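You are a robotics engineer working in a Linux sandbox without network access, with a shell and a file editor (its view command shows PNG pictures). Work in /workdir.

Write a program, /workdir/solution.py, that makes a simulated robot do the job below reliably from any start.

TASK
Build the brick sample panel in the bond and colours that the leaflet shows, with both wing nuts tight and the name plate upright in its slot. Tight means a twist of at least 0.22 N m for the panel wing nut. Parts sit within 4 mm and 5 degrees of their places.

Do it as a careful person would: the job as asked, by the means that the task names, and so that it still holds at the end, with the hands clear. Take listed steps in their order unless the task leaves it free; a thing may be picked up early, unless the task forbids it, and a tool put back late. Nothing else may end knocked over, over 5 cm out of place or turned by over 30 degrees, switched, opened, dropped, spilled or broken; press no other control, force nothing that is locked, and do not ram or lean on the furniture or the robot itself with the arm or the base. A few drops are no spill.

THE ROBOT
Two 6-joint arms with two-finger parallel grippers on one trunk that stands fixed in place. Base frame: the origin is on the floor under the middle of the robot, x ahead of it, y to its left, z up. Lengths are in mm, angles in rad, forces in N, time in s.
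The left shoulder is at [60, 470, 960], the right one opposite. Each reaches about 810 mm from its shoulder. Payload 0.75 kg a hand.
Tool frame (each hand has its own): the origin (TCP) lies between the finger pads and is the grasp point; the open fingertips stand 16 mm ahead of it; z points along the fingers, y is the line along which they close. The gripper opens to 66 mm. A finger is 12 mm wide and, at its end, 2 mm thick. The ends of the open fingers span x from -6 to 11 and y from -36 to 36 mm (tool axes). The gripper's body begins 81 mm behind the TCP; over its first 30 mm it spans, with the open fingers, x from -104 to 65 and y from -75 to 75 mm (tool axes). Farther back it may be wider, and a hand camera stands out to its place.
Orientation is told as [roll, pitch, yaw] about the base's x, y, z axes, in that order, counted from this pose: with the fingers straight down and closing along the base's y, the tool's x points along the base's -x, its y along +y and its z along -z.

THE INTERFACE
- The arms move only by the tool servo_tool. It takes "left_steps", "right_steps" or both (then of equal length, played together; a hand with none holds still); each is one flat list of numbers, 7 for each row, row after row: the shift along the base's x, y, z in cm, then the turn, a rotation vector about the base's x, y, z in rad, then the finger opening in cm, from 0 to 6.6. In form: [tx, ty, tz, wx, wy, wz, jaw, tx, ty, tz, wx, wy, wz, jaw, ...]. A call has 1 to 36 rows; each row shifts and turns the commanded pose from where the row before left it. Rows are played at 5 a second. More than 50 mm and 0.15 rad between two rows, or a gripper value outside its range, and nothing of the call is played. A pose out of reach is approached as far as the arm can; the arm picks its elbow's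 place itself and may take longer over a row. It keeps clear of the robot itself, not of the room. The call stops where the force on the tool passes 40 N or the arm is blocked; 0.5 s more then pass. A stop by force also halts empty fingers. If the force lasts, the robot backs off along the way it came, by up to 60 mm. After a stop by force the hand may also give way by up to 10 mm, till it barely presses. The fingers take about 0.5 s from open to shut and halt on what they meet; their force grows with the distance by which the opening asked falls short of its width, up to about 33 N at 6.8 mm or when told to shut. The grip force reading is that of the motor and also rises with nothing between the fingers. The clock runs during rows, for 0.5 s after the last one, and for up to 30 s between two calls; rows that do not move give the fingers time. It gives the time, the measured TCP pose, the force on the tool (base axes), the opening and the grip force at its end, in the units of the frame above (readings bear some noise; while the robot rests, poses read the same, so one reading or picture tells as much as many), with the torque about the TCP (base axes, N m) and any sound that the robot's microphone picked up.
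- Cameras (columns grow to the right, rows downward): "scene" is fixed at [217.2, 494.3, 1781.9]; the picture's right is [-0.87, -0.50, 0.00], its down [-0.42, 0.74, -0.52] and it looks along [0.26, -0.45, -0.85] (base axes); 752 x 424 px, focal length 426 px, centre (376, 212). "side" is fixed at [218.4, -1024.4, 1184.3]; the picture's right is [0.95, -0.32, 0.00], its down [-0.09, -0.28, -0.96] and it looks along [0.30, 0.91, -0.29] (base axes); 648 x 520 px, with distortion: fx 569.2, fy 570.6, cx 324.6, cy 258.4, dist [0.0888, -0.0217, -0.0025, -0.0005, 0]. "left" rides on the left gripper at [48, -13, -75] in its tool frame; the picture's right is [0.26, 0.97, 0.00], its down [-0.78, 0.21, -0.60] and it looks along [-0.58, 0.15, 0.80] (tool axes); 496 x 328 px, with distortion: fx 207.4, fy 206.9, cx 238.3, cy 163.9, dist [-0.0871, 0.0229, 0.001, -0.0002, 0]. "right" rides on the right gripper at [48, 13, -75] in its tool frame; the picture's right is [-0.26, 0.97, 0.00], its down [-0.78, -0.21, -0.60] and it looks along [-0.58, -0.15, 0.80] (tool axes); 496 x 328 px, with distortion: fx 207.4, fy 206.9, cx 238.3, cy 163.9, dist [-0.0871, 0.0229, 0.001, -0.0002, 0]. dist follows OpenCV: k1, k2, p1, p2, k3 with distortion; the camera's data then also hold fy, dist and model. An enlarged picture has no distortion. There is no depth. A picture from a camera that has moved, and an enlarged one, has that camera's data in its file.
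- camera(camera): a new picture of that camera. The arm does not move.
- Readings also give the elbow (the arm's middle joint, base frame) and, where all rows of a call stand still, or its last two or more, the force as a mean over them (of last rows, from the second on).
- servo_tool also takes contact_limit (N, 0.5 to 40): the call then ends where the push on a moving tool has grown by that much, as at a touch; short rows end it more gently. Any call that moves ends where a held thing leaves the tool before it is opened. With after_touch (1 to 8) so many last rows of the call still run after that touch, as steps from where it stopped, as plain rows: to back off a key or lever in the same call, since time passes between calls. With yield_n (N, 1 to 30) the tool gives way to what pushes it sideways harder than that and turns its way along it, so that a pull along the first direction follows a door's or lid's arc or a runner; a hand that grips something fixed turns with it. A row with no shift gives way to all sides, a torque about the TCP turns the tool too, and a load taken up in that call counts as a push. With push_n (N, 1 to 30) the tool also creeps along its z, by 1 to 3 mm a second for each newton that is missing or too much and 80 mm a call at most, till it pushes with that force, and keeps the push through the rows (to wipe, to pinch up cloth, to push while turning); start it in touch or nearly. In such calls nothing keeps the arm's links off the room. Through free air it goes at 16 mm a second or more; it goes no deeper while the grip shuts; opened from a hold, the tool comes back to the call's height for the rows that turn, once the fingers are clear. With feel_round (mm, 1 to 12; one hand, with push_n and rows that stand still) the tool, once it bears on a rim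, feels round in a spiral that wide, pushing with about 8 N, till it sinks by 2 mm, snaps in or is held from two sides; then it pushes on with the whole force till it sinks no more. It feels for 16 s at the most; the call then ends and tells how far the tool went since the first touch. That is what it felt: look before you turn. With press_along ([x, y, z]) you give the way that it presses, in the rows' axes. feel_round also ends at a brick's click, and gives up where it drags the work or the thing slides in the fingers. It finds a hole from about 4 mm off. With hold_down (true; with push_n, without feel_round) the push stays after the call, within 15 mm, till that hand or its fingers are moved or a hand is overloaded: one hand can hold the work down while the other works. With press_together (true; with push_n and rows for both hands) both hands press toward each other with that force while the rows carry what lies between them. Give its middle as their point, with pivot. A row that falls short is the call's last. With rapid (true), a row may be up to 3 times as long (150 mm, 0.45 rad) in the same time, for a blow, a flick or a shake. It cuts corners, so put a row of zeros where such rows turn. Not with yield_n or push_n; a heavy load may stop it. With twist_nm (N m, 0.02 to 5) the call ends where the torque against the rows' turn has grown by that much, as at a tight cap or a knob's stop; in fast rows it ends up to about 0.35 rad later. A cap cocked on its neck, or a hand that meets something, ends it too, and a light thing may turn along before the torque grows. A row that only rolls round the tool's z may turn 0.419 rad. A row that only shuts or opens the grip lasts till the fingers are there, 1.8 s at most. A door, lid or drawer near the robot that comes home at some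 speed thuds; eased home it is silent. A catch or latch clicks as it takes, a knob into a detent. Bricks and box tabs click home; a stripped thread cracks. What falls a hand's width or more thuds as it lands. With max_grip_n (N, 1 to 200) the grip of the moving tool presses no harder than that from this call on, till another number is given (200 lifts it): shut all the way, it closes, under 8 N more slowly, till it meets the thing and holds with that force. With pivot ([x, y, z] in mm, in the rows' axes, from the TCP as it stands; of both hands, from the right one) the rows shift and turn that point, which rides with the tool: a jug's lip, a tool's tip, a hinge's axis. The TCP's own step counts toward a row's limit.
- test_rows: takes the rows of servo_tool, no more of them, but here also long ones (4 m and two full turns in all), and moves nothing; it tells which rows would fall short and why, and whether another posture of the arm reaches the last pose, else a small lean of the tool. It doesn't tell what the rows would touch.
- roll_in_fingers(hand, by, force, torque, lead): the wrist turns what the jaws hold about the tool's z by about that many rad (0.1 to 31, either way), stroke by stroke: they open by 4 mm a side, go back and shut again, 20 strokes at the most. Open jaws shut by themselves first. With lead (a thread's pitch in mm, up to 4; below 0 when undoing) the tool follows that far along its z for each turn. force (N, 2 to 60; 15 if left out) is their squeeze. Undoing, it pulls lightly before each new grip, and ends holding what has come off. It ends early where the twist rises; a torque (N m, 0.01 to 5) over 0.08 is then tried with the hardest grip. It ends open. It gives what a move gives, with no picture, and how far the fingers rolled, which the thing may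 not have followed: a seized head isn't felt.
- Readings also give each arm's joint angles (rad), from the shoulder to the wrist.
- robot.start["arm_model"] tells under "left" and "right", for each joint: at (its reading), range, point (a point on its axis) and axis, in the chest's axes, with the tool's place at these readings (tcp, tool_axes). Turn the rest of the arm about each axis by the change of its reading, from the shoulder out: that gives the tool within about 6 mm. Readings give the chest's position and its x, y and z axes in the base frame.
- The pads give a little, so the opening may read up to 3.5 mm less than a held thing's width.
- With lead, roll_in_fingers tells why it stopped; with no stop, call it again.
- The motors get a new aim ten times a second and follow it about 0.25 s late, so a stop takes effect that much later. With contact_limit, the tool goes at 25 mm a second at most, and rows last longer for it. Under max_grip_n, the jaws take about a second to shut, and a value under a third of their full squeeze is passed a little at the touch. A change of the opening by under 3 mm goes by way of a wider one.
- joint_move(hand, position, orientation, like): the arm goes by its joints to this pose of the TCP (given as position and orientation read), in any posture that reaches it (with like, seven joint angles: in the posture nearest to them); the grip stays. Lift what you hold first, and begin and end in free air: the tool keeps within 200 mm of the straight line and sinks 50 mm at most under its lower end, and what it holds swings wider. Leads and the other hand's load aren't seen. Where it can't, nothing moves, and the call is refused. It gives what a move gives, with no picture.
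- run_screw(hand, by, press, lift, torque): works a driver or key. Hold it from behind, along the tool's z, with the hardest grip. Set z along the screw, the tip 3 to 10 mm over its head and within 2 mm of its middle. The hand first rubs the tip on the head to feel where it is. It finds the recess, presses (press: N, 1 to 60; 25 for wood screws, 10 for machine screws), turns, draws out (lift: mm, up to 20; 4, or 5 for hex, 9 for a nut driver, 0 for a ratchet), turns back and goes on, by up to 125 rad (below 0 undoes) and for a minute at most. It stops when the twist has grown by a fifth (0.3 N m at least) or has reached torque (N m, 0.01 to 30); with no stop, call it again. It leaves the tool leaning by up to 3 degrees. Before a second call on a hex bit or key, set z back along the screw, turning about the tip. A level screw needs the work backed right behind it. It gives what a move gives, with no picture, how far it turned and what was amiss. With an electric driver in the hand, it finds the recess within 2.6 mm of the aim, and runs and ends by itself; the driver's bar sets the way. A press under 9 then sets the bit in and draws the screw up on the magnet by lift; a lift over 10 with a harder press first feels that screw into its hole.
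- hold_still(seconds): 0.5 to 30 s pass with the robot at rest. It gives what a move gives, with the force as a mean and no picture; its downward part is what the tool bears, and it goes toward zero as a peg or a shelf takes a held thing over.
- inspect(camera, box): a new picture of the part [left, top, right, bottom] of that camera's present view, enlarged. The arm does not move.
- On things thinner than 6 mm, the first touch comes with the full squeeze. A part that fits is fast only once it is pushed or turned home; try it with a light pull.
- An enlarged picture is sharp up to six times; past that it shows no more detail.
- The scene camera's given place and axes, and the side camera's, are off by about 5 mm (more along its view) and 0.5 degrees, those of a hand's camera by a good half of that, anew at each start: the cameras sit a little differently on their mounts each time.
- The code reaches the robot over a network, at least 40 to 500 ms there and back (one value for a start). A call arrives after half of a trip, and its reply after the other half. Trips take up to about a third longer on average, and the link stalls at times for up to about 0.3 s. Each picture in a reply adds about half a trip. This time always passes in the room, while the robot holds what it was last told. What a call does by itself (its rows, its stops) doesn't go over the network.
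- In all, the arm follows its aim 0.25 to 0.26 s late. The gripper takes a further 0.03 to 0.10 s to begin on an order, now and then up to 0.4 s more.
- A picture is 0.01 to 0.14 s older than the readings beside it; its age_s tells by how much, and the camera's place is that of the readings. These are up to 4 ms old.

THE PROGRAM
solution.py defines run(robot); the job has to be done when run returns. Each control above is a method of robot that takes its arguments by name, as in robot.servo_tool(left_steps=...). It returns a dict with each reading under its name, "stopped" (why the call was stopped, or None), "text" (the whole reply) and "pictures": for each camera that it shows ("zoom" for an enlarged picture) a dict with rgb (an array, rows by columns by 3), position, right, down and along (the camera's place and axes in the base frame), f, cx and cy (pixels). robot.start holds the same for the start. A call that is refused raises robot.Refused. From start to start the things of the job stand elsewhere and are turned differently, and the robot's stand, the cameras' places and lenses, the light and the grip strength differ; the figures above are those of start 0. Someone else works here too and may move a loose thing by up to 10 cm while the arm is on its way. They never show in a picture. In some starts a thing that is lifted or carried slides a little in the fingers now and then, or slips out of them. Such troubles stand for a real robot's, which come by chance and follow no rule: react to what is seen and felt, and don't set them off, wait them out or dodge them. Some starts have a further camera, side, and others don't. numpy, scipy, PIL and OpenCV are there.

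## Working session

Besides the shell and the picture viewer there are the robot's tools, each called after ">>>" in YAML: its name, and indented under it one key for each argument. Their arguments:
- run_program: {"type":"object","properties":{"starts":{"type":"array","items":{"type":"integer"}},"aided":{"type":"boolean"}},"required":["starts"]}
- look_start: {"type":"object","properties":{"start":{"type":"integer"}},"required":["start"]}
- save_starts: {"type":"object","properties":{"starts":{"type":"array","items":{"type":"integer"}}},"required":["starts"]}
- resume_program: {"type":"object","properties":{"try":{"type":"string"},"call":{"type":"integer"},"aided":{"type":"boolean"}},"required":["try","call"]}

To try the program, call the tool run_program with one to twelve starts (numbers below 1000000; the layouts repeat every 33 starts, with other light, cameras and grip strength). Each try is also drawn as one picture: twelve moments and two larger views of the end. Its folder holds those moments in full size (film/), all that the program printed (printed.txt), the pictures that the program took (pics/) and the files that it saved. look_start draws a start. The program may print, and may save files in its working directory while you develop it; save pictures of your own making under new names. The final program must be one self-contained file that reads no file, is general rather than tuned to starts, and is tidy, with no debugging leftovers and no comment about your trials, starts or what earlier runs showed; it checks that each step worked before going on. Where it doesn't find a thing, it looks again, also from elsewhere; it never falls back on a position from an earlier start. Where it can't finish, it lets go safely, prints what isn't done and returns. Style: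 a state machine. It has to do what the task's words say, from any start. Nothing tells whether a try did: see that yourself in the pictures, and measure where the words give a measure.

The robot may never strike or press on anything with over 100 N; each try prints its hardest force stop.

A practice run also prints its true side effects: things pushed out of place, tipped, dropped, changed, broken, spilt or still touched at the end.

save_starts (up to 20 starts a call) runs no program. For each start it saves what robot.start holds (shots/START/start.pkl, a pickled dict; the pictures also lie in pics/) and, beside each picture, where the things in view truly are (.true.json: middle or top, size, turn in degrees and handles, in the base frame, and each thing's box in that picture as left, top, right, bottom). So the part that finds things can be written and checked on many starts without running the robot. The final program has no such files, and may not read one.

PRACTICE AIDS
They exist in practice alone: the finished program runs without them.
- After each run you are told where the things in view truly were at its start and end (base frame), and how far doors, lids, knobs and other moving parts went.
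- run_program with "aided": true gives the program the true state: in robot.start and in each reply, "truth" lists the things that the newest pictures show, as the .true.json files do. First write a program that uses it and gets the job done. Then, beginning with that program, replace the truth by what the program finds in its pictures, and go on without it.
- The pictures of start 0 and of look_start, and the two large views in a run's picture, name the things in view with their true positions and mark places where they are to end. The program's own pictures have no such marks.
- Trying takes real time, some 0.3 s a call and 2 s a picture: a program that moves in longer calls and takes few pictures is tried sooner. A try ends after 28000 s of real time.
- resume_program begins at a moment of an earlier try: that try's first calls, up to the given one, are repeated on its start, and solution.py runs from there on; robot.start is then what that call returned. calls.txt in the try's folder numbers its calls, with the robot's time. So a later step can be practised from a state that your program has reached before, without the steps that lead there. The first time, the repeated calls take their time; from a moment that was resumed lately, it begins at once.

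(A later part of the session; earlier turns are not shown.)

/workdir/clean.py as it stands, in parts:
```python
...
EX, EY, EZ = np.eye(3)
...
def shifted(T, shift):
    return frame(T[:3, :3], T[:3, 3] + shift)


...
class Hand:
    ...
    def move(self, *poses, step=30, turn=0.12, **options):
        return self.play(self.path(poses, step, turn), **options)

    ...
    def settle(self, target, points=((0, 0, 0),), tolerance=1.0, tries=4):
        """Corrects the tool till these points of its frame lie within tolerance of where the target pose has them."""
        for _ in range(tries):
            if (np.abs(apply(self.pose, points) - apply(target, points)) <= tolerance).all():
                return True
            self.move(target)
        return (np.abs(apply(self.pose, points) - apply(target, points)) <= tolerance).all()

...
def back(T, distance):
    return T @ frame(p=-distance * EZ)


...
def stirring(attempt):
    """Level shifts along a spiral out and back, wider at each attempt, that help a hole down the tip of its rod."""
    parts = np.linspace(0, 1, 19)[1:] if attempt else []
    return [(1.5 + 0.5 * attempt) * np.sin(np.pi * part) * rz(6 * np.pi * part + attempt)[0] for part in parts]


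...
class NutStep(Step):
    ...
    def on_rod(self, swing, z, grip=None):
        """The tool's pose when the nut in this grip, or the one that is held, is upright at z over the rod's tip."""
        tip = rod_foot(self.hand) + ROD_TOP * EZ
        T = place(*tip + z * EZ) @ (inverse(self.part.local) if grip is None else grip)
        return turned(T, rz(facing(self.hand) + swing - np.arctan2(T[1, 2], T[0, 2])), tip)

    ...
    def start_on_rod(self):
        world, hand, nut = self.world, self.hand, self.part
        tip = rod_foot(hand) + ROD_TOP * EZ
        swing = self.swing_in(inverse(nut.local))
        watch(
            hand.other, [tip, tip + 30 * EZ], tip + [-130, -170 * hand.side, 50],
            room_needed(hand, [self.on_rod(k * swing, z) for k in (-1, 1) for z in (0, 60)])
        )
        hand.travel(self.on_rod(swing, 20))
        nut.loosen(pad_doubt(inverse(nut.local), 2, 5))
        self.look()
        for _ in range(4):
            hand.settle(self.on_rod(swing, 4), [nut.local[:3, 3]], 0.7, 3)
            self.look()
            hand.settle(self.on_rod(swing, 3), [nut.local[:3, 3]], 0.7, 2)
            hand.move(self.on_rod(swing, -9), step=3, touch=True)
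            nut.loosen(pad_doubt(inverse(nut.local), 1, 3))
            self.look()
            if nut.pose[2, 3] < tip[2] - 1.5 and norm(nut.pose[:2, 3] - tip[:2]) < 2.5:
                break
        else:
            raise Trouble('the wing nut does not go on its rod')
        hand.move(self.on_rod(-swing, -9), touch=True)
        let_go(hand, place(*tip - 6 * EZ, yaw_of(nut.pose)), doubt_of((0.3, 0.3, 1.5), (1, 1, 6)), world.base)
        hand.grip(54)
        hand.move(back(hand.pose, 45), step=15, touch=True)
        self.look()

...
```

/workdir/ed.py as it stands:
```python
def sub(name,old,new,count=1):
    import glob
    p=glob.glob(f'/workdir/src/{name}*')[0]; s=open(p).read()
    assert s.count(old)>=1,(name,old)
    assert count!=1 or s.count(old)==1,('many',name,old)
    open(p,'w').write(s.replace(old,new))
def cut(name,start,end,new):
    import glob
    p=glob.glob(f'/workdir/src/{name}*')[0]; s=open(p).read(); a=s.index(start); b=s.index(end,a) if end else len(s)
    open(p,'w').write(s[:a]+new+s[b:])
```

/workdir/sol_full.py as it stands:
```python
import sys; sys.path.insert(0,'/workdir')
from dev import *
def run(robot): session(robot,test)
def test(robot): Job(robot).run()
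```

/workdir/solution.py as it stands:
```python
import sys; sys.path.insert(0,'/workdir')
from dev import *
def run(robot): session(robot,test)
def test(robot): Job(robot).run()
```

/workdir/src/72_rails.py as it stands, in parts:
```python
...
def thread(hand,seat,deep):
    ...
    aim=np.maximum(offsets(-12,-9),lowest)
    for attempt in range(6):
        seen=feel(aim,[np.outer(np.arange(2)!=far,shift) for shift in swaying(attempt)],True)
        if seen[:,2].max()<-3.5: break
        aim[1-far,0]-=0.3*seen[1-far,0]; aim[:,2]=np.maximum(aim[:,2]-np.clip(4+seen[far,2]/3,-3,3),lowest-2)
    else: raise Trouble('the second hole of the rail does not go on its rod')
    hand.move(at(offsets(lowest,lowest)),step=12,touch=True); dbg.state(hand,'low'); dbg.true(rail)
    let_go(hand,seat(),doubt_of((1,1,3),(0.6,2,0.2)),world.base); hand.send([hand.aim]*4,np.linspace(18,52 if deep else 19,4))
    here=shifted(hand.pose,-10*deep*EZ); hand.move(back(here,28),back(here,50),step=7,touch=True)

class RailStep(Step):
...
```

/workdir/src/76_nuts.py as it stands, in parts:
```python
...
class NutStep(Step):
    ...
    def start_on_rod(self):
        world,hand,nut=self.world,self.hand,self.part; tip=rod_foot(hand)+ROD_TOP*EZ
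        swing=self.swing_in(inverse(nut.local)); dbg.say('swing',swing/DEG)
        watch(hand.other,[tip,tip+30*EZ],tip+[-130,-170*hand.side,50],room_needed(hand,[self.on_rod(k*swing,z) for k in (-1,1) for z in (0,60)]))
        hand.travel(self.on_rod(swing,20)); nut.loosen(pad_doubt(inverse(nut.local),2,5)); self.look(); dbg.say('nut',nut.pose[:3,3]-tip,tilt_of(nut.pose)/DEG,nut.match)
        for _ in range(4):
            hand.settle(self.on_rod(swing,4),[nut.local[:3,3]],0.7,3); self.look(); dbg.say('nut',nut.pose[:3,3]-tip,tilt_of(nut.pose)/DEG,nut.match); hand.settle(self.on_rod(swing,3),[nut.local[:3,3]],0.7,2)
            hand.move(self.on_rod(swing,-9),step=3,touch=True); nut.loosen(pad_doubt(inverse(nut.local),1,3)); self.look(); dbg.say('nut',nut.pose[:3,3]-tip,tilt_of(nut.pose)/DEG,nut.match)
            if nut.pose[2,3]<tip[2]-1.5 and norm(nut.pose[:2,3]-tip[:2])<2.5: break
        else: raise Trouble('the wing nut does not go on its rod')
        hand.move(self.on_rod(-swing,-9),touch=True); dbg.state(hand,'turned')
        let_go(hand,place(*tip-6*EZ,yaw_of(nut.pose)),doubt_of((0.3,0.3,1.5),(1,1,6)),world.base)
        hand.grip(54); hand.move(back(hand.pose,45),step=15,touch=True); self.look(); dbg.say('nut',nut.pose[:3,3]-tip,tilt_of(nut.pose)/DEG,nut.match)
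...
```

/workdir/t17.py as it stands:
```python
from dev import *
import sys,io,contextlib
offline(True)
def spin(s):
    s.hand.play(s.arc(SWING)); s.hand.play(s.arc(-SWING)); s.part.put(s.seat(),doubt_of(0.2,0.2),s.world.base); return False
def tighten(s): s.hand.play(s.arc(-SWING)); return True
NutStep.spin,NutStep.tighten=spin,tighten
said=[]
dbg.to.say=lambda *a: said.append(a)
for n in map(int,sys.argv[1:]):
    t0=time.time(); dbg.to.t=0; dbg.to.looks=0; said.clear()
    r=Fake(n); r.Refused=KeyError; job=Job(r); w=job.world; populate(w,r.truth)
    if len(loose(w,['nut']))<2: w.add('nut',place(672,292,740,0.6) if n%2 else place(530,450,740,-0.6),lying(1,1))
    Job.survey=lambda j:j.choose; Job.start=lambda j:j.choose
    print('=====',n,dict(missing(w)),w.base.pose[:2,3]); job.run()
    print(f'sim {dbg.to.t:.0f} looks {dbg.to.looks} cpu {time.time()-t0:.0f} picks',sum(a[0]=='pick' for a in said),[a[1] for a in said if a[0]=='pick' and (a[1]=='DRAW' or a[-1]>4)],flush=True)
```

View /workdir/v/a.png

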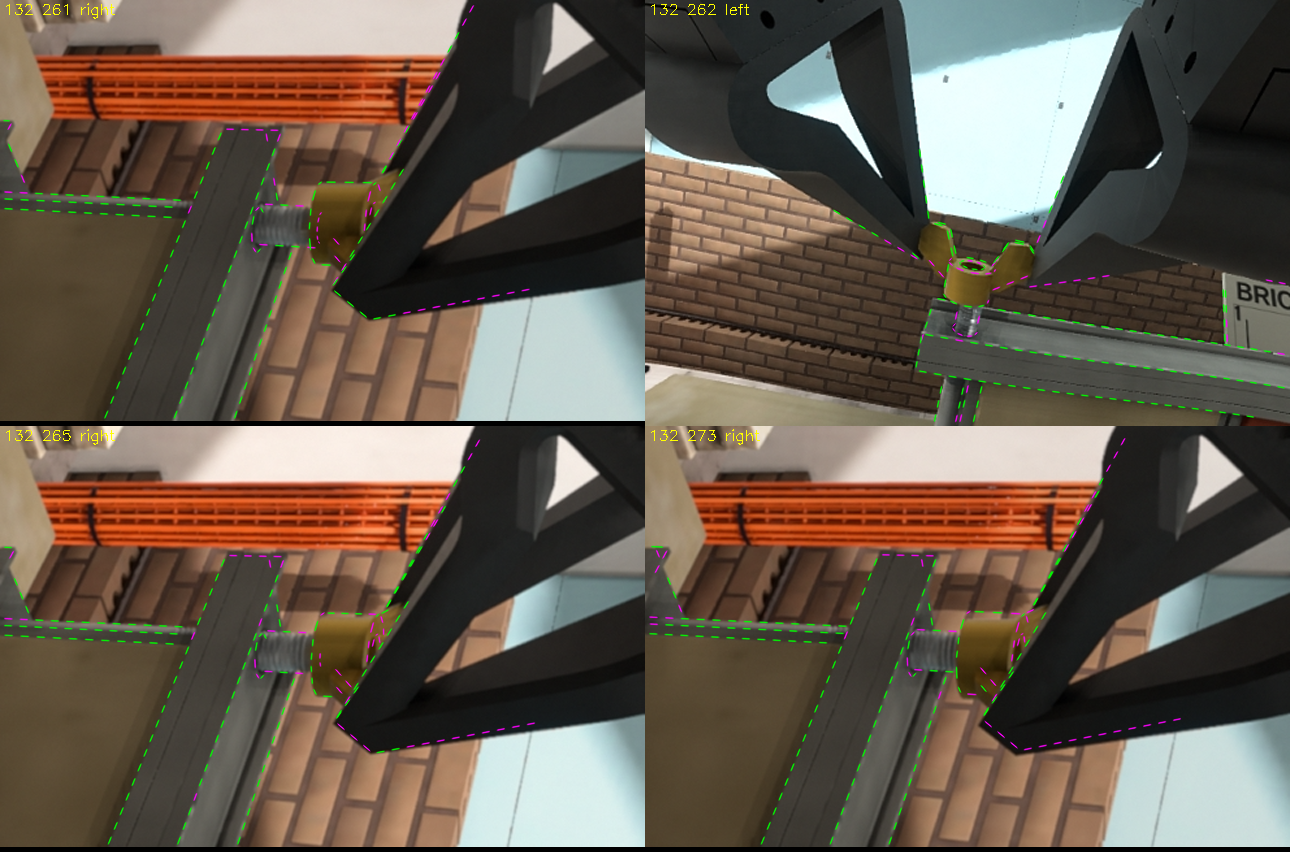

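```bash
cd /workdir; python3 - <<'E'
from ed import *
sub('76',"        for _ in range(4):\n            hand.settle(self.on_rod(swing,4)","        for attempt in range(5):\n            hand.settle(self.on_rod(swing,4)")
sub('76',"            hand.move(self.on_rod(swing,-9),step=3,touch=True); nut.loosen","            hand.move(*(shifted(self.on_rod(swing,-9-attempt/2),shift) for shift in (0,*stirring(attempt))),step=3,touch=True); nut.loosen")
sub('72',"""    here=shifted(hand.pose,-10*deep*EZ); hand.move(back(here,28),back(here,50),step=7,touch=True)
""","""    here=shifted(hand.pose,-10*deep*EZ); caught=hand.move(back(here,28),back(here,50),step=7,touch=True)
    for aside in (0,-15,15,0):
        if caught: caught=hand.move(shifted(back(hand.pose,40),aside*EY),step=12,touch=True)
""")
E
python3 build.py; OMP_NUM_THREADS=1 python3 t17.py 11 2>&1 | tail -3; cp sol_full.py solution.py
```

```text
3535 lines; too long: []
===== 11 {} [620. -10.]
sim 660 looks 200 cpu 14 picks 22 []
```

>>> run_program:
  starts: [143,145,149,150]
  aided: true

```text
start 143: the program ran to its end; ended at 1616 s after 858 calls; force stops 0; side effects: none; picture: runs/065_start143/film.png
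truly, at the start (base frame, mm): brick slip middle [334.0, 334.0, 768.0], turned -94.0 degrees; brick slip middle [423.0, -355.0, 768.0], turned -93.0 degrees; joint rail middle [348.0, -9.0, 746.0], turned -85.0 degrees; half brick slip middle [521.0, 324.0, 768.0], turned -89.0 degrees; brick slip middle [343.0, -398.0, 768.0], turned -82.0 degrees; half brick slip middle [686.0, 293.0, 768.0], turned -75.0 degrees; joint rail middle [421.0, 0.0, 746.0], turned -90.0 degrees; brick slip middle [472.0, 369.0, 768.0], turned -94.0 degrees; brick slip middle [470.0, -372.0, 768.0], turned -94.0 degrees; joint rail middle [464.0, -10.0, 746.0], turned -90.0 degrees; half brick slip middle [531.0, -336.0, 768.0], turned -95.0 degrees; brick slip middle [411.0, 384.0, 768.0], turned -83.0 degrees; half brick slip middle [584.0, -328.0, 768.0], turned -79.0 degrees; joint rail middle [525.0, -33.0, 746.0], turned -88.0 degrees; name plate middle [640.0, 325.0, 768.0], turned -90.0 degrees; panel wing nut middle [579.0, -468.0, 751.0], turned -95.0 degrees
truly, at the end (base frame, mm): brick slip middle [621.0, 93.0, 782.0], turned -90.0 degrees; brick slip middle [620.0, -113.0, 908.0], turned -90.0 degrees; joint rail middle [620.0, -11.0, 814.0], turned -90.0 degrees; half brick slip middle [621.0, 144.0, 845.0], turned -90.0 degrees; brick slip middle [621.0, -9.0, 845.0], turned -90.0 degrees; half brick slip middle [620.0, -164.0, 845.0], turned -90.0 degrees; joint rail middle [620.0, -11.0, 877.0], turned -90.0 degrees; brick slip middle [621.0, 93.0, 908.0], turned -90.0 degrees; brick slip middle [620.0, -113.0, 782.0], turned -90.0 degrees; joint rail middle [620.0, -10.0, 940.0], turned -90.0 degrees; half brick slip middle [621.0, 144.0, 971.0], turned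 -90.0 degrees; brick slip middle [621.0, -9.0, 971.0], turned -90.0 degrees; half brick slip middle [620.0, -164.0, 971.0], turned -90.0 degrees; joint rail middle [621.0, -11.0, 1003.0], turned -90.0 degrees; name plate middle [572.0, -10.0, 768.0], turned -89.0 degrees; panel wing nut middle [620.0, -219.0, 1017.0], turned -172.0 degrees
Trouble: the left hand cannot reach a pose

start 145: the program ran to its end; ended at 587 s after 394 calls; force stops 0; side effects: none; picture: runs/065_start145/film.png
truly, at the start (base frame, mm): brick slip middle [356.0, 350.0, 768.0], turned -89.0 degrees; brick slip middle [407.0, -382.0, 768.0], turned -91.0 degrees; joint rail middle [339.0, -48.0, 746.0], turned -90.0 degrees; half brick slip middle [527.0, 323.0, 768.0], turned -86.0 degrees; brick slip middle [348.0, -393.0, 768.0], turned -82.0 degrees; half brick slip middle [578.0, 320.0, 768.0], turned -104.0 degrees; joint rail middle [401.0, 1.0, 746.0], turned -87.0 degrees; brick slip middle [475.0, 384.0, 768.0], turned -84.0 degrees; brick slip middle [460.0, -394.0, 768.0], turned -85.0 degrees; joint rail middle [468.0, -23.0, 746.0], turned -88.0 degrees; half brick slip middle [505.0, -322.0, 768.0], turned -89.0 degrees; brick slip middle [410.0, 369.0, 768.0], turned -85.0 degrees; half brick slip middle [555.0, -333.0, 768.0], turned -98.0 degrees; joint rail middle [534.0, -10.0, 746.0], turned -88.0 degrees; name plate middle [640.0, 325.0, 768.0], turned -90.0 degrees; panel wing nut middle [516.0, -442.0, 751.0], turned -100.0 degrees
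truly, at the end (base frame, mm): brick slip middle [620.0, 93.0, 782.0], turned -90.0 degrees; brick slip middle [611.0, -113.0, 910.0], turned -90.0 degrees; joint rail middle [620.0, -11.0, 814.0], turned -90.0 degrees; half brick slip middle [620.0, 144.0, 845.0], turned -90.0 degrees; brick slip middle [620.0, -9.0, 845.0], turned -90.0 degrees; half brick slip middle [619.0, -164.0, 845.0], turned -90.0 degrees; joint rail middle [620.0, -11.0, 877.0], turned -90.0 degrees; brick slip middle [620.0, 93.0, 908.0], turned -90.0 degrees; brick slip middle [620.0, -112.0, 782.0], turned -90.0 degrees; joint rail middle [620.0, -11.0, 947.0], turned -90.0 degrees; half brick slip middle [505.0, -322.0, 768.0], turned -89.0 degrees; brick slip middle [410.0, 369.0, 768.0], turned -85.0 degrees; half brick slip middle [555.0, -333.0, 768.0], turned -98.0 degrees; joint rail middle [534.0, -10.0, 746.0], turned -88.0 degrees; name plate middle [640.0, 325.0, 768.0], turned -90.0 degrees; panel wing nut middle [516.0, -442.0, 751.0], turned -100.0 degrees
Not done: the rail on course 3
Not done: the half buff slip 1 of course 4
Not done: the full red slip 2 of course 4
Not done: the half buff slip 3 of course 4
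Not done: the rail on course 4
Not done: the name plate
Not done: the right wing nut
Not done: the left wing nut

start 149: the program ran to its end; ended at 250 s after 85 calls; force stops 0; side effects: panel slip is still touched; picture: runs/065_start149/film.png
truly, at the start (base frame, mm): brick slip middle [400.0, 305.0, 768.0], turned -81.0 degrees; brick slip middle [460.0, -411.0, 768.0], turned -93.0 degrees; joint rail middle [398.0, -75.0, 746.0], turned -93.0 degrees; half brick slip middle [586.0, 243.0, 768.0], turned -90.0 degrees; brick slip middle [414.0, -418.0, 768.0], turned -90.0 degrees; half brick slip middle [759.0, 215.0, 768.0], turned -125.0 degrees; joint rail middle [460.0, -60.0, 746.0], turned -90.0 degrees; brick slip middle [525.0, 335.0, 768.0], turned -86.0 degrees; brick slip middle [518.0, -404.0, 768.0], turned -84.0 degrees; joint rail middle [513.0, -62.0, 746.0], turned -90.0 degrees; half brick slip middle [581.0, -358.0, 768.0], turned -97.0 degrees; brick slip middle [453.0, 324.0, 768.0], turned -90.0 degrees; half brick slip middle [647.0, -394.0, 768.0], turned -76.0 degrees; joint rail middle [585.0, -51.0, 746.0], turned -91.0 degrees; name plate middle [690.0, 275.0, 768.0], turned -90.0 degrees; panel wing nut middle [628.0, -522.0, 751.0], turned -67.0 degrees
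truly, at the end (base frame, mm): brick slip middle [671.0, 43.0, 782.0], turned -90.0 degrees; brick slip middle [665.0, -162.0, 845.0], turned -90.0 degrees; joint rail middle [398.0, -75.0, 746.0], turned -93.0 degrees; half brick slip middle [586.0, 243.0, 768.0], turned -90.0 degrees; brick slip middle [414.0, -418.0, 768.0], turned -90.0 degrees; half brick slip middle [759.0, 215.0, 768.0], turned -125.0 degrees; joint rail middle [460.0, -60.0, 746.0], turned -90.0 degrees; brick slip middle [525.0, 335.0, 768.0], turned -86.0 degrees; brick slip middle [531.0, -397.0, 768.0], turned -84.0 degrees; joint rail middle [513.0, -62.0, 746.0], turned -90.0 degrees; half brick slip middle [581.0, -358.0, 768.0], turned -97.0 degrees; brick slip middle [453.0, 324.0, 768.0], turned -90.0 degrees; half brick slip middle [647.0, -394.0, 768.0], turned -76.0 degrees; joint rail middle [585.0, -51.0, 746.0], turned -91.0 degrees; name plate middle [690.0, 275.0, 768.0], turned -90.0 degrees; panel wing nut middle [628.0, -522.0, 751.0], turned -67.0 degrees
Trouble: the full brown has left the fingers

start 150: the program ran to its end; ended at 1634 s after 897 calls; force stops 0; side effects: none; picture: runs/065_start150/film.png
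truly, at the start (base frame, mm): brick slip middle [348.0, 342.0, 768.0], turned -88.0 degrees; brick slip middle [410.0, -367.0, 768.0], turned -95.0 degrees; joint rail middle [345.0, -16.0, 746.0], turned -91.0 degrees; half brick slip middle [522.0, 282.0, 768.0], turned -90.0 degrees; brick slip middle [345.0, -391.0, 768.0], turned -90.0 degrees; half brick slip middle [576.0, 306.0, 768.0], turned -78.0 degrees; joint rail middle [394.0, 14.0, 746.0], turned -89.0 degrees; brick slip middle [466.0, 332.0, 768.0], turned -81.0 degrees; brick slip middle [473.0, -364.0, 768.0], turned -87.0 degrees; joint rail middle [464.0, -10.0, 746.0], turned -90.0 degrees; half brick slip middle [532.0, -332.0, 768.0], turned -97.0 degrees; brick slip middle [402.0, 384.0, 768.0], turned -94.0 degrees; half brick slip middle [589.0, -339.0, 768.0], turned -83.0 degrees; joint rail middle [548.0, -17.0, 746.0], turned -90.0 degrees; name plate middle [640.0, 325.0, 768.0], turned -90.0 degrees; panel wing nut middle [591.0, -456.0, 751.0], turned -113.0 degrees
truly, at the end (base frame, mm): brick slip middle [620.0, 93.0, 908.0], turned -90.0 degrees; brick slip middle [620.0, -113.0, 908.0], turned -90.0 degrees; joint rail middle [620.0, -10.0, 814.0], turned -90.0 degrees; half brick slip middle [620.0, 144.0, 845.0], turned -90.0 degrees; brick slip middle [620.0, -9.0, 845.0], turned -90.0 degrees; half brick slip middle [620.0, -164.0, 845.0], turned -90.0 degrees; joint rail middle [620.0, -11.0, 877.0], turned -90.0 degrees; brick slip middle [620.0, 93.0, 782.0], turned -90.0 degrees; brick slip middle [620.0, -113.0, 782.0], turned -90.0 degrees; joint rail middle [620.0, -11.0, 940.0], turned -90.0 degrees; half brick slip middle [620.0, 144.0, 971.0], turned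 -90.0 degrees; brick slip middle [621.0, -10.0, 971.0], turned -90.0 degrees; half brick slip middle [620.0, -164.0, 971.0], turned -90.0 degrees; joint rail middle [621.0, -11.0, 1003.0], turned -90.0 degrees; name plate middle [572.0, -10.0, 768.0], turned -90.0 degrees; panel wing nut middle [620.0, -219.0, 1017.0], turned -171.0 degrees
Trouble: the plate is not between the fingers
```

```bash
cd /workdir; grep -n "" runs/065_start149/log.txt | sed -n '/STATE fetch the full brown slip 2/,$p' | cut -c1-210 | grep -v " size "; cat src/70_slips.py
```

```text
136:#49 172s STATE fetch the full brown slip 2 of course 1
137:#49 172s left lean inf
138:#49 172s right lean 16.0
139:#49 172s pick full brown right [508.4 -402.2 740.0] z [0.0 0.3 -0.9] skew 0.0
140:#51 178s look 18 right q0.41 n238 x1.6 hand[-0.2 -1.2 -1.1][-0.2 0.1 0.1]
141:#51 178s located full brown [3.9]
142:#51 178s confirm 0.39 brown
143:#51 178s seen full brown est [510.3 -401.0 768.5] yaw 6.8 tilt 0.0 | true [518 -404 768] 6.0 0
144:#53 179s look 19 right q0.44 n240 x1.1 hand[0.5 -0.6 -1.1][-0.1 -0.1 -0.1]
145:#56 184s miss [1.4 -1.2 0.2]
146:#57 185s shut right [513.3 -410.5 795.9] q [-0.02 0.63 1.60 0.41 0.98 1.26] F [-1.7 -1.0 6.3] M [0.12 0.14 0.04] gap 20.1 32.7
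147:#58 186s STATE fit the full brown slip 2 of course 1
148:#58 186s lean [18.0 18.0 4.0]
149:#60 192s TEXT ['stopped in row 8 (right hand): the held thing left the tool; the commanded pose is now the measured one']
150:#62 194s TROUBLE rt,'hover')
151:    ~~~~~~~~~~~^^^^^^^^^^^^^^^^^^^^^^^^^^^^^^^^^^^^^^^^^^^
152:  File "/workdir/src/50_hand.py", line 234, in travel
153:    self.follow(corners,jaw,step)
154:    ~~~~~~~~~~~^^^^^^^^^^^^^^^^^^
155:  File "/workdir/src/50_hand.py", line 237, in follow
156:    why=self.play(self.sweep(corners,step),jaw)
157:  File "/workdir/src/50_hand.py", line 151, in play
158:    why=self.send(aims,np.r_[self.jaw if np.ndim(jaw) else jaws[0],jaws],**options)
159:  File "/workdir/src/50_hand.py", line 146, in send
160:    if hand.has_lost(): raise Trouble(f'the {hand.held.kind} has left the fingers')
161:                        ^^^^^^^^^^^^^^^^^^^^^^^^^^^^^^^^^^^^^^^^^^^^^^^^^^^^^^^^^^^
162:lib.Trouble: the full brown has left the fingers
163:
164:#62 194s STATE recover the full brown slip 2 of course 1
165:#63 195s STATE survey the full brown slip 2 of course 1
166:#69 204s look 20 scene q0.61 n1241 x1.6
173:#69 204s found full brown [524.1 -394.1 740.0] 6.42 23.4 1
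174:#69 204s look 21 scene q0.64 n66 x0.0
175:#71 223s look 22 right q0.50 n322 x0.9 hand[0.4 -0.6 -0.2][0.0 0.0 -0.2]
179:#71 223s again full brown [524.0 -394.1 740.0] 6.41 33.45 2
180:#71 223s missing {} []
181:#71 223s STATE choose the full brown slip 2 of course 1
182:#71 223s STATE fetch the full brown slip 2 of course 1
183:#71 223s left lean inf
184:#71 223s right lean 16.0
185:#71 223s pick full brown right [453.4 -408.0 739.9] z [0.0 0.3 -0.9] skew 0.0
186:#73 232s look 23 right q0.42 n224 x0.7 hand[-0.3 -0.1 -0.4][-0.0 0.1 -0.0]
187:#73 232s located full brown [3.1]
188:#73 232s confirm 0.31 brown
189:#73 232s seen full brown est [453.6 -407.7 768.4] yaw -2.8 tilt 0.0 | true [460 -411 768] -3.0 0
190:#75 234s look 24 right q0.42 n237 x1.3 hand[0.1 -0.5 0.0][-0.1 -0.0 0.0]
191:#76 236s miss [-0.6 0.3 0.2]
192:#77 237s shut right [453.8 -416.3 796.5] q [-0.04 0.46 1.93 0.48 0.79 1.30] F [-2.4 -0.4 3.9] M [-0.21 -0.03 -0.01] gap 19.8 32.9
193:#78 239s STATE fit the full brown slip 2 of course 1
194:#78 239s lean [18.0 18.0 4.0]
195:#84 249s look 25 left q0.61 n380 x3.7 hand[-0.2 1.0 0.4][0.4 0.2 -0.4] full brown[0.3 0.6 -6.0][-0.0 -1.2 0.1] m0.73
196:#85 249s     view=self.picture(name,at,span); self.learn(name,view); return view
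197:                                     ~~~~~~~~~~^^^^^^^^^^^
198:  File "/workdir/src/40_world.py", line 120, in learn
199:    best=self.align(camera,view,wanted,self.cov)
200:  File "/workdir/src/40_world.py", line 104, in align
201:    main=np.linalg.svd(J,full_matrices=False)[2][:18]
202:         ~~~~~~~~~~~~~^^^^^^^^^^^^^^^^^^^^^^^
204:    u, s, vh = gufunc(a, signature=signature)
205:               ~~~~~~^^^^^^^^^^^^^^^^^^^^^^^^
207:    raise LinAlgError("SVD did not converge")
208:numpy.linalg.LinAlgError: SVD did not converge
209:
210:#85 249s MARK crash real 415s
# Laying a slip. The panel is too far away to set one down upright: it lands leaning, with its near lower edge
# against the near lip, and the near finger then stands it up.
SLIP_DEPTH,SLIP_JAW,RAISING_JAW,HOVER,ENTRY=15.,34.,28.,66.,-6.
def leaning(seat,lean,x,y=0.,z=0.):
    """A slip's pose when it leans toward the robot and has its near lower edge at x, y, z from its seat."""
    return seat@frame(ry(-lean),(x,y,z))@frame(p=SLIP_THICK/2*EX)
def raising(seat,grip,lean,more):
    """Tool poses and openings with which the near fingertip stands a leaning slip up, while the tool leans more."""
    corner=np.array([TIP_X0 if grip[2,0]>0 else TIP_X1,0,TIP_Z]); _,y,z=apply(grip,corner); poses=[]
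    parts=np.array([0,0.1,0.25,0.45,0.65,0.85,1]); jaws=np.interp(parts,[0,0.45],[SLIP_THICK+1,RAISING_JAW])
    for part,jaw in zip(parts,jaws):
        R=(leaning(seat,lean+more*part,0)@grip)[:3,:3]; height=z+(SLIP_HEIGHT-12-z)*part
        point=apply(leaning(seat,lean*(1-part)+2*DEG*part,-10.5),[-SLIP_THICK/2,y,height])
        poses.append(tool_with(R,corner-np.sign(grip[0,1])*jaw/2*EY,point))
    return poses,jaws
def way_to_lay(hand,seat,grip,least=0.):
    """The least lean at which a slip in this grip can be landed, the lean for coming in, and the tool's further lean."""
    def clear(lean,x,z): return hand.room_at([leaning(seat,lean,x,0,z)@grip],SLIP_THICK+4)>5
    def comes_in(lean,high):
        hovers=[leaning(seat,high,ENTRY,y,HOVER+4)@grip for y in (-6,3)]
        return all(clear(lean+(high-lean)*part,ENTRY-1,HOVER*part) for part in (1,0.65,0.3)) and hand.room_at(hovers,SLIP_THICK+4,margin=0.3)>0
    def rises(lean,more):
        steps,_=raising(seat,grip,lean,more)
        return hand.room_at([steps[3],steps[-1],back(steps[-1],35)],SLIP_JAW)>4
    for lean in np.arange(12,49,2)*DEG:
        if lean>=least and clear(lean-DEG,ENTRY-1,0) and clear(lean,ENTRY-1,0) and clear(lean,-12,-2):
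            high=next((lean+extra for extra in np.arange(0,25,2)*DEG if comes_in(lean,lean+extra)),None)
            more=next((more for more in np.arange(0,17,4)*DEG if rises(lean,more)),None)
            if high is not None and more is not None: return lean,high,more
    return None
def slip_grips(hand,tilts=range(0,71,10),along=0):
    return [top_grip(SLIP_HEIGHT,SLIP_DEPTH,-hand.side*tilt*DEG,-hand.side*camera_side,along*hand.side) for tilt in tilts for camera_side in (1,-1)]
def set_upright(world,slip):
    """One hand turns a fallen slip up, and the other takes it and stands it on the table."""
    giver=world.hands['left' if middle_of(slip)[1]>0 else 'right']; taker=giver.other; grips=slip_grips(taker,(30,20,40),16)
    pick_flat(giver,slip,grips); pass_on(giver,grips); put_down(taker); taker.travel(home(taker))
def grips_to_lay(hand,seat):
    """Grips in which a slip can be laid on its seat, the best first, and the least lean that they need."""
    rated=[]
    for number,grip in enumerate(slip_grips(hand,range(0,51,10))):
        way=way_to_lay(hand,seat,grip)
        if way: rated.append((np.dot(way,[1,0.2,0.2])+0.12*abs(grip[1,2])+4*DEG*(number%2),number,way[0],grip))
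    return [grip for *_,grip in sorted(rated)],min([lean for _,_,lean,_ in rated],default=np.inf)
def course_floor(course): return CHANNEL_FLOOR+course*(SLIP_HEIGHT+WEB)

class SlipStep(Step):
    """A course is laid from the left; each slip is slid against the one before it, and the last comes down along its rod."""
    def __init__(self,world,course,number):
        kinds=COURSES[course]; lengths=[2*shape_of(kind).high[1] for kind in kinds]
        super().__init__(world,kinds[number],f'the {kinds[number]} slip {number+1} of course {course+1}')
        self.z,self.last=course_floor(course),number==len(kinds)-1; self.grip=self.way=None; self.least_lean=0.
        self.y,self.toward,self.aside=ROD_Y-4-sum(lengths[:number])-lengths[number]/2,1,4+2*number
        if self.last: self.y,self.toward,self.aside=4-ROD_Y+lengths[number]/2,-1,-2
    def seat(self): return self.world.base.pose@place(0,self.y,self.z)
    def fetch(self):
        """Takes the hand that needs the least lean; it counts for a hand that the slip is on its side, and against it that it has failed."""
        things=self.stock(); options=[]
        for thing in things:
            if not stands(thing.pose): set_upright(self.world,thing)
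        for hand in self.world.hands.values():
            grips,lean=grips_to_lay(hand,self.seat()); at_hand=any(thing.pose[1,3]*hand.side>0 for thing in things)
            failed=hand is self.hand and self.troubles>2
            options.append((lean+2*max(0,lean-26*DEG)-8*DEG*at_hand+10*DEG*failed,hand.side,hand,grips)); dbg.say(hand.name,'lean',lean/DEG)
        *_,self.hand,grips=min(options)
        if not grips: raise Trouble(f'the place of {self.name} cannot be reached')
        self.part=fetch(self.hand,things,grips,slip_grips)
    def plan(self):
        self.grip=inverse(self.part.local); self.way=way_to_lay(self.hand,self.seat(),self.grip,self.least_lean)
        if self.way is None: raise Trouble(f'the {self.kind} slip cannot be laid in this grip')
        dbg.say('lean',np.array(self.way)/DEG)
    def at(self,x,y,z):
        """The tool's pose when the slip's near lower edge is at x, z from the seat and y beyond it."""
        return leaning(self.seat(),np.interp(z,[0,HOVER],self.way[:2]),x,self.toward*y,z)@inverse(self.part.local)
    def edge(self):
        """The x, y and z of both ends of the slip's near lower edge."""
        ends=[[-SLIP_THICK/2,y,0] for y in (self.part.shape.low[1],self.part.shape.high[1])]
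        return apply(inverse(self.seat())@self.part.pose,ends).T
    def focus(self): return apply(self.seat(),[-15,0,40]),1.2*FULL
    def watch(self,poses):
        middle,end=self.focus()[0],self.part.shape.high[1]
        points=middle+[[0,y,z] for y in (-end,0,end) for z in (0,60)]
        watch(self.hand.other,points,middle+[-190,-170*self.hand.side,150],room_needed(self.hand,poses))
    def fit(self):
        hand=self.hand; self.plan(); self.watch([self.at(ENTRY,0,z) for z in (0,72,140)])
        hand.travel(self.at(ENTRY,-max(self.aside,3),HOVER+4)); self.part.loosen(pad_doubt(inverse(self.part.local),(2,4,2),1.5)); self.look(); dbg.true(self.part,'hover')
        self.plan(); self.enter(); hand.move(self.at(ENTRY,-self.aside,9),step=15,touch=True)
        self.look(); dbg.true(self.part,'low'); dbg.say('edge',self.edge()); self.land(); self.stand_up()
    def enter(self):
        """Lowers the slip beside its neighbour; the last of a course has to find its gap."""
        hand=self.hand
        for attempt in range(4):
            hand.settle(self.at(ENTRY,-max(self.aside,1),HOVER),tolerance=1.2,tries=2)
            if not self.last: return
            hand.move(*(self.at(ENTRY,attempt-self.aside,z) for z in (HOVER-2,SLIP_HEIGHT-18)),step=9,touch=True)
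            self.part.loosen(pad_doubt(inverse(self.part.local),1,1.5)); self.world.look(hand.other.name); dbg.say('gap',self.edge())
            if self.edge()[2].max()<SLIP_HEIGHT-7: return
        raise Trouble(f'the {self.kind} slip does not go into its gap')
    def land(self):
        """Sets the near lower edge down in the channel and draws it against the near lip; over the lip it is lifted again."""
        hand=self.hand; ahead,pull,depth,way_in=0,11,4,[self.at(ENTRY,3,7),self.at(ENTRY-1,2,-3)]
        for _ in range(7):
            why=hand.move(*way_in,self.at(ahead-pull,2,-depth),step=4,touch=True,landing=True)
            x,_,z=self.edge(); way_in=[]; dbg.say('landed',self.edge(),ahead,depth,pull)
            if x.min()<-12.5 or x.min()<-11.5 and z.mean()>1.7:
                ahead,pull,depth=min(ahead-10.5-x.min(),5),11,4
                hand.move(self.at(x.mean(),-1,12),step=6,touch=True); hand.settle(self.at(ENTRY,-1,12),tolerance=1.5,tries=2)
                self.part.loosen(pad_doubt(inverse(self.part.local),1,1.5)); self.look(); way_in=[self.at(ENTRY+ahead/2,2,z) for z in (7,-3)]
            elif why or x.min()>-6.5 and hand.reading('force')[0]>20: break
            elif z.mean()>min(0.1+0.4*depth,3): depth,pull=depth+2,pull+0.8*(x.max()>-8)
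            elif x.mean()>-9.2 or x.max()>-7.8: pull+=1.2
            else: return
        if x.min()<-12.5 or x.max()>-7 or z.mean()>3:
            self.least_lean=min(self.way[0]+7*DEG,30*DEG); hand.move(self.at(x.mean(),-1,20),step=8,touch=True)
            raise Trouble(f'the {self.kind} slip does not go into the channel')
    def stand_up(self):
        hand=self.hand; self.thuds=self.world.thuds; lean,_,more=self.way; steps,_=raising(self.seat(),inverse(self.part.local),lean,more)
        let_go(hand,self.seat(),doubt_of((2,1.5,1),(0.3,6,0.4)),self.world.base)
        here=hand.pose; ahead=shifted(here,2*here[:3,1]*np.sign(here[0,1]))
        hand.trace([here,here,ahead,ahead],[0,24,24,24])
        hand.trace(steps[2:],[RAISING_JAW+1]*5)
        hand.move(back(hand.pose,35),step=15,jaw=SLIP_JAW)
    def sits(self,shift,turn):
        """The last slip of a course is held by its gap; the others must leave room for it."""
        return abs(shift[0])<2.5 and -3.5<shift[2]<1.8 and norm(turn)<3.5*DEG and (self.last or -1.8<shift[1]<3.5)
    def mend(self):
        """The far finger tips the slip back between the fingers, and it is lifted a little and landed anew."""
        hand,slip,seat,grip=self.hand,self.part,self.seat(),self.grip; along=self.misfit()[0][1]; lean,_,more=self.way
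        behind=tool_with((leaning(seat,lean+more,0)@grip)[:3,:3],FINGERTIP+np.sign(grip[0,1])*21*EY,apply(slip.pose,[17,0,50]))
        held=leaning(seat,lean+4*DEG,-9.5,along); deep=back(held@grip,-7); self.watch([behind,back(behind,60)])
        hand.travel(back(behind,25),42,ignore=[slip]); hand.settle(back(behind,25),tolerance=1.5,tries=2); hand.move(behind,step=10)
        poses=between(behind,deep,4,1); hand.trace(poses,np.linspace(40,24,len(poses)))
        hand.move(held@grip,step=4,touch=True); hand.grip(0)
        if hand.gap<SLIP_THICK/2: self.forget()
        slip.put(hand.pose@inverse(grip),doubt_of(1,1)); shut_on(hand,slip,grip)
        slip.loosen(pad_doubt(grip,2,1.5)); hand.move(self.at(ENTRY,-2,12)); self.look(); dbg.true(slip,'again'); self.land(); self.stand_up()
```

```bash
cd /workdir; grep -n "" runs/065_start145/log.txt | sed -n '/STATE fetch the full brown slip 2 of course 3/,$p' | cut -c1-190 | head -100
```

```text
388:#293 468s STATE fetch the full brown slip 2 of course 3
389:#293 468s left lean inf
390:#293 468s right lean 16.0
391:#293 468s pick full brown right [403.8 -383.9 739.9] z [0.0 0.3 -0.9] skew 0.0
392:#295 473s look 104 right q0.58 n132 x0.8 hand[-0.9 0.4 -0.2][0.1 0.2 0.1]
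393:#295 473s located full brown [6.0]
394:#295 473s confirm 0.6 brown
395:#295 473s seen full brown est [403.7 -383.7 768.3] yaw -1.5 tilt 0.0 | true [407 -382 768] -1.0 0
396:#297 475s look 105 right q0.61 n132 x0.6 hand[-0.1 -0.1 0.1][-0.0 0.0 -0.0]
397:#299 477s miss [-0.8 0.0 -1.1]
398:#300 478s shut right [403.5 -392.5 794.9] q [0.05 0.36 2.13 0.51 0.69 1.22] F [-2.1 -0.6 0.6] M [-0.10 -0.08 -0.06] gap 19.7 22.0
399:#301 480s STATE fit the full brown slip 2 of course 3
400:#301 480s lean [18.0 20.0 4.0]
401:#306 488s look 106 left q0.58 n397 x2.1 hand[-0.2 -0.4 0.9][-0.1 -0.1 -0.1] full brown[1.8 -0.9 0.5][-0.1 -1.4 -0.2] m0.73
402:#307 488s look 107 right q0.64 n343 x2.4 hand[-0.2 -0.6 -1.0][-0.2 0.2 -0.1] full brown[-0.5 0.2 0.0][0.1 0.8 0.2] m0.91
403:#307 488s hover full brown est [616.3 -116.2 983.1] yaw -0.6 tilt 20.9 | true [616 -111 984] 0.0 21
404:#307 488s lean [18.0 22.0 4.0]
405:#311 494s look 108 left q0.55 n505 x1.7 hand[-0.5 0.1 -0.8][0.1 0.1 -0.0] full brown[0.2 0.4 -0.1][-0.2 -0.2 -0.0] m0.82
406:#311 494s gap [-5.2 -5.0 -101.8 101.2 33.8 30.4]
407:#313 496s look 109 left q0.60 n376 x2.7 hand[-0.1 -0.1 0.3][-0.0 -0.0 0.0] full brown[0.1 0.1 -0.5][0.3 -0.3 0.1] m0.80
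408:#314 496s look 110 right q0.64 n329 x1.6 hand[0.1 -0.2 -0.7][-0.1 0.0 -0.0] full brown[-0.2 -0.1 0.0][-0.1 0.4 0.0] m0.78
409:#314 496s low full brown est [615.0 -117.5 920.8] yaw -0.4 tilt 18.1 | true [615 -113 921] 0.0 18
410:#314 496s edge [-5.1 -6.0 -100.9 102.1 11.5 11.1]
411:#315 498s landed [-10.3 -10.9 -101.1 101.9 -1.0 0.5] 0 4 11
412:#318 503s STATE check the full brown slip 2 of course 3
413:#319 503s look 111 left q0.59 n399 x1.7 hand[-0.1 -0.3 0.2][-0.0 -0.1 -0.0]
414:#320 503s look 112 right q0.63 n402 x1.2 hand[-0.2 0.0 0.2][0.0 0.0 -0.0]
415:#320 503s fitted full brown est [619.9 -117.8 907.6] yaw -0.8 tilt 0.3 | true [620 -113 908] 0.0 0
416:#320 503s rel [-0.1 0.4 -0.3] [-0.0 -0.3 -0.1] 0.81
417:#320 503s MARK  real 769s
418:#320 503s STATE choose the rail on course 3
419:#320 503s STATE review the rail on course 3
420:#321 503s look 113 scene q0.54 n565 x1.4
421:#321 503s review 0.82 0.89
422:#321 503s STATE choose the rail on course 3
423:#321 503s STATE fetch the rail on course 3
424:#321 503s pick rail left [469.8 -27.1 739.6] z [0.0 -0.5 -0.9] skew 0.0
425:#323 508s look 114 left q0.68 n211 x1.1 hand[-0.3 0.3 -0.9][0.1 0.2 0.1]
426:#323 508s located rail [8.1]
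427:#323 508s confirm 0.81 grey
428:#323 508s seen rail est [469.6 -27.4 746.2] yaw 1.0 tilt 0.1 | true [468 -23 746] 2.0 0
429:#325 509s look 115 left q0.72 n181 x2.0 hand[-0.2 -0.5 0.5][-0.0 -0.1 -0.1]
430:#327 512s miss [0.7 -0.1 0.3]
431:#328 513s shut left [469.0 22.1 755.8] q [0.71 0.97 1.15 0.53 0.79 1.86] F [-3.1 3.5 3.5] M [0.17 0.14 -0.09] gap 26.8 22.5
432:#335 526s look 116 left q0.64 n307 x2.0 hand[-0.0 0.4 1.4][-0.1 0.0 0.0] rail[-0.2 0.4 2.1][-0.8 0.0 0.1] m0.69
433:#336 526s look 117 right q0.54 n305 x2.1 hand[0.3 0.0 0.1][-0.1 -0.1 -0.0] rail[0.0 -0.2 -1.0][0.6 -0.3 -0.0] m0.56
434:#337 526s look 118 scene q0.55 n594 x1.2 rail[0.1 -0.8 0.1][0.1 0.0 -0.0] m0.67
435:#337 526s shown rail est [481.8 -20.5 969.9] yaw -0.0 tilt 0.7 | true [481 -16 970] 1.0 0
436:#339 528s look 119 right q0.54 n304 x0.9 hand[0.1 -0.3 -0.5][-0.1 0.0 -0.0] rail[0.1 0.0 0.1][-0.0 0.0 0.0] m0.55
437:#343 533s miss [0.0 0.1 -1.5]
438:#344 533s look 120 left q0.61 n292 x2.3 hand[-0.9 -0.3 -0.4][0.0 0.1 -0.1] rail[-1.1 -0.4 -0.5][0.0 0.1 -0.1] m0.59
439:#345 534s shut right [481.9 -19.2 972.9] q [1.04 0.63 1.67 -2.32 0.95 0.98] F [-0.7 -0.9 0.5] M [-0.01 0.01 0.06] gap 12.7 21.6
440:#348 536s look 121 left q0.62 n391 x1.4 hand[0.4 0.2 0.5][-0.1 -0.0 0.1] rail[-0.0 -0.0 0.6][0.5 0.1 0.1] m0.59
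441:#349 536s look 122 right q0.55 n252 x1.5 hand[-0.4 0.0 -0.6][0.0 0.1 0.0] rail[0.2 0.3 -0.4][-0.1 0.5 0.1] m0.52
442:#349 536s taken rail est [482.6 -20.0 972.4] yaw 0.1 tilt 0.3 | true [481 -16 972] 1.0 0
443:#349 536s STATE fit the rail on course 3
444:#353 545s look 123 left q0.58 n154 x1.1 hand[0.4 0.3 0.6][-0.1 -0.1 0.1] rail[0.5 -1.5 -0.2][0.2 -0.1 -0.4] m0.54
445:#354 545s look 124 scene q0.52 n231 x1.0 rail[-0.2 0.2 0.1][0.0 -0.4 0.1] m0.61
446:#354 545s holes [2.7 -1.8 26.9 -2.5 -1.6 37.7]
447:#358 549s look 125 left q0.58 n184 x1.0 hand[0.0 0.0 0.1][-0.0 -0.0 0.0] rail[0.0 0.0 -0.7][-0.1 -0.2 0.0] m0.59
448:#359 549s look 126 scene q0.50 n238 x1.0 rail[-0.1 -0.1 -0.2][0.0 -0.0 -0.1] m0.55
449:#359 549s holes [0.5 0.6 7.8 -0.8 0.9 22.1]
450:#363 553s look 127 left q0.55 n189 x1.1 hand[0.2 0.0 0.5][-0.0 -0.1 0.0] rail[-0.3 0.6 -0.3][-0.0 -0.3 0.1] m0.59
451:#363 553s holes [0.7 -0.8 -7.5 0.1 -0.5 9.2]
452:#365 554s look 128 left q0.55 n187 x1.4 hand[0.3 0.2 0.1][0.0 -0.1 0.0] rail[0.2 -0.2 1.1][-0.5 -0.6 0.0] m0.60
453:#366 554s look 129 scene q0.51 n237 x0.7 rail[0.1 0.1 0.1][0.0 0.2 0.1] m0.56
454:#366 554s holes [-0.1 -0.7 -16.1 -0.6 -0.5 -2.2]
455:#368 562s look 130 left q0.56 n194 x1.1 hand[-0.5 -0.5 -1.0][0.1 0.1 -0.1] rail[0.3 -0.2 0.4][0.2 -0.4 -0.0] m0.61
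456:#369 562s look 131 scene q0.50 n232 x0.9 rail[-0.3 0.1 -0.1][0.1 0.1 -0.0] m0.53
457:#369 562s holes [0.3 -0.3 -15.7 -0.6 -0.2 -7.4]
458:#370 563s low right [619.9 -14.6 980.4] q [0.83 0.87 1.15 -2.31 0.62 0.84] F [1.2 0.5 -0.2] M [-0.02 0.11 0.01] gap 12.7 22.0
459:#370 563s  rail est [620.6 -16.0 980.8] yaw -0.5 tilt 1.0 | true [619 -10 980] 0.0 1
460:#372 568s STATE check the rail on course 3
461:#373 568s look 132 left q0.43 n224 x2.3 hand[0.1 0.1 0.8][-0.1 -0.1 0.0]
462:#374 568s look 133 right q0.51 n183 x2.1 hand[0.4 -0.5 -0.5][0.1 0.0 -0.1]
463:#374 568s fitted rail est [620.9 -15.7 947.7] yaw -0.7 tilt 6.7 | true [620 -11 947] 0.0 12
464:#374 568s rel [-0.2 -0.5 8.1] [1.0 6.6 -0.0] 0.57
465:#376 571s look 134 left q0.47 n190 x0.9 hand[-0.2 -0.1 -0.0][-0.2 0.1 0.1]
466:#377 571s look 135 right q0.52 n184 x1.4 hand[0.1 0.1 0.8][0.1 -0.1 -0.0]
467:#377 571s rel again [1.5 -0.7 7.2] [1.3 10.1 0.4] 0.6
468:#377 571s STATE mend the rail on course 3
469:#377 571s STATE check the rail on course 3
470:#378 571s REOPENED left 0.23 0.47
471:#378 571s look 136 left q0.47 n186 x0.7 hand[0.4 -0.2 1.6][-0.2 -0.1 0.1]
472:#379 571s look 137 right q0.54 n183 x1.0 hand[-0.0 0.0 0.1][0.0 -0.0 0.0]
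473:#379 571s fitted rail est [622.7 -16.2 946.7] yaw -0.2 tilt 10.3 | true [620 -11 947] 0.0 12
474:#379 571s rel [1.5 -1.0 7.1] [1.3 10.3 0.6] 0.62
475:#381 573s look 138 left q0.46 n186 x0.7 hand[-0.7 -0.3 -0.5][0.1 0.1 -0.0]
476:#382 573s look 139 right q0.55 n183 x1.0 hand[-0.1 0.0 -0.4][-0.0 0.0 0.0]
477:#382 573s rel again [1.3 -1.7 7.3] [1.2 10.2 0.8] 0.6
478:#382 573s STATE mend the rail on course 3
479:#382 573s STATE check the rail on course 3
480:#383 573s look 140 left q0.47 n185 x0.5 hand[-0.1 -0.0 -0.1][0.0 -0.0 -0.0]
481:#384 573s look 141 right q0.55 n182 x0.8 hand[-0.0 0.0 0.0][-0.0 -0.0 0.0]
482:#384 573s fitted rail est [622.4 -17.3 946.9] yaw -0.1 tilt 10.3 | true [620 -11 947] 0.0 12
483:#384 573s rel [1.2 -2.2 7.3] [1.2 10.2 0.7] 0.62
484:#386 576s look 142 left q0.48 n187 x0.6 hand[-0.1 0.0 -0.2][0.0 0.0 0.0]
485:#387 576s look 143 right q0.54 n181 x0.8 hand[-0.0 -0.1 -0.7][-0.0 0.1 0.0]
486:#387 576s rel again [0.4 -2.2 7.5] [1.2 10.2 0.3] 0.6
487:#387 576s STATE mend the rail on course 3
```

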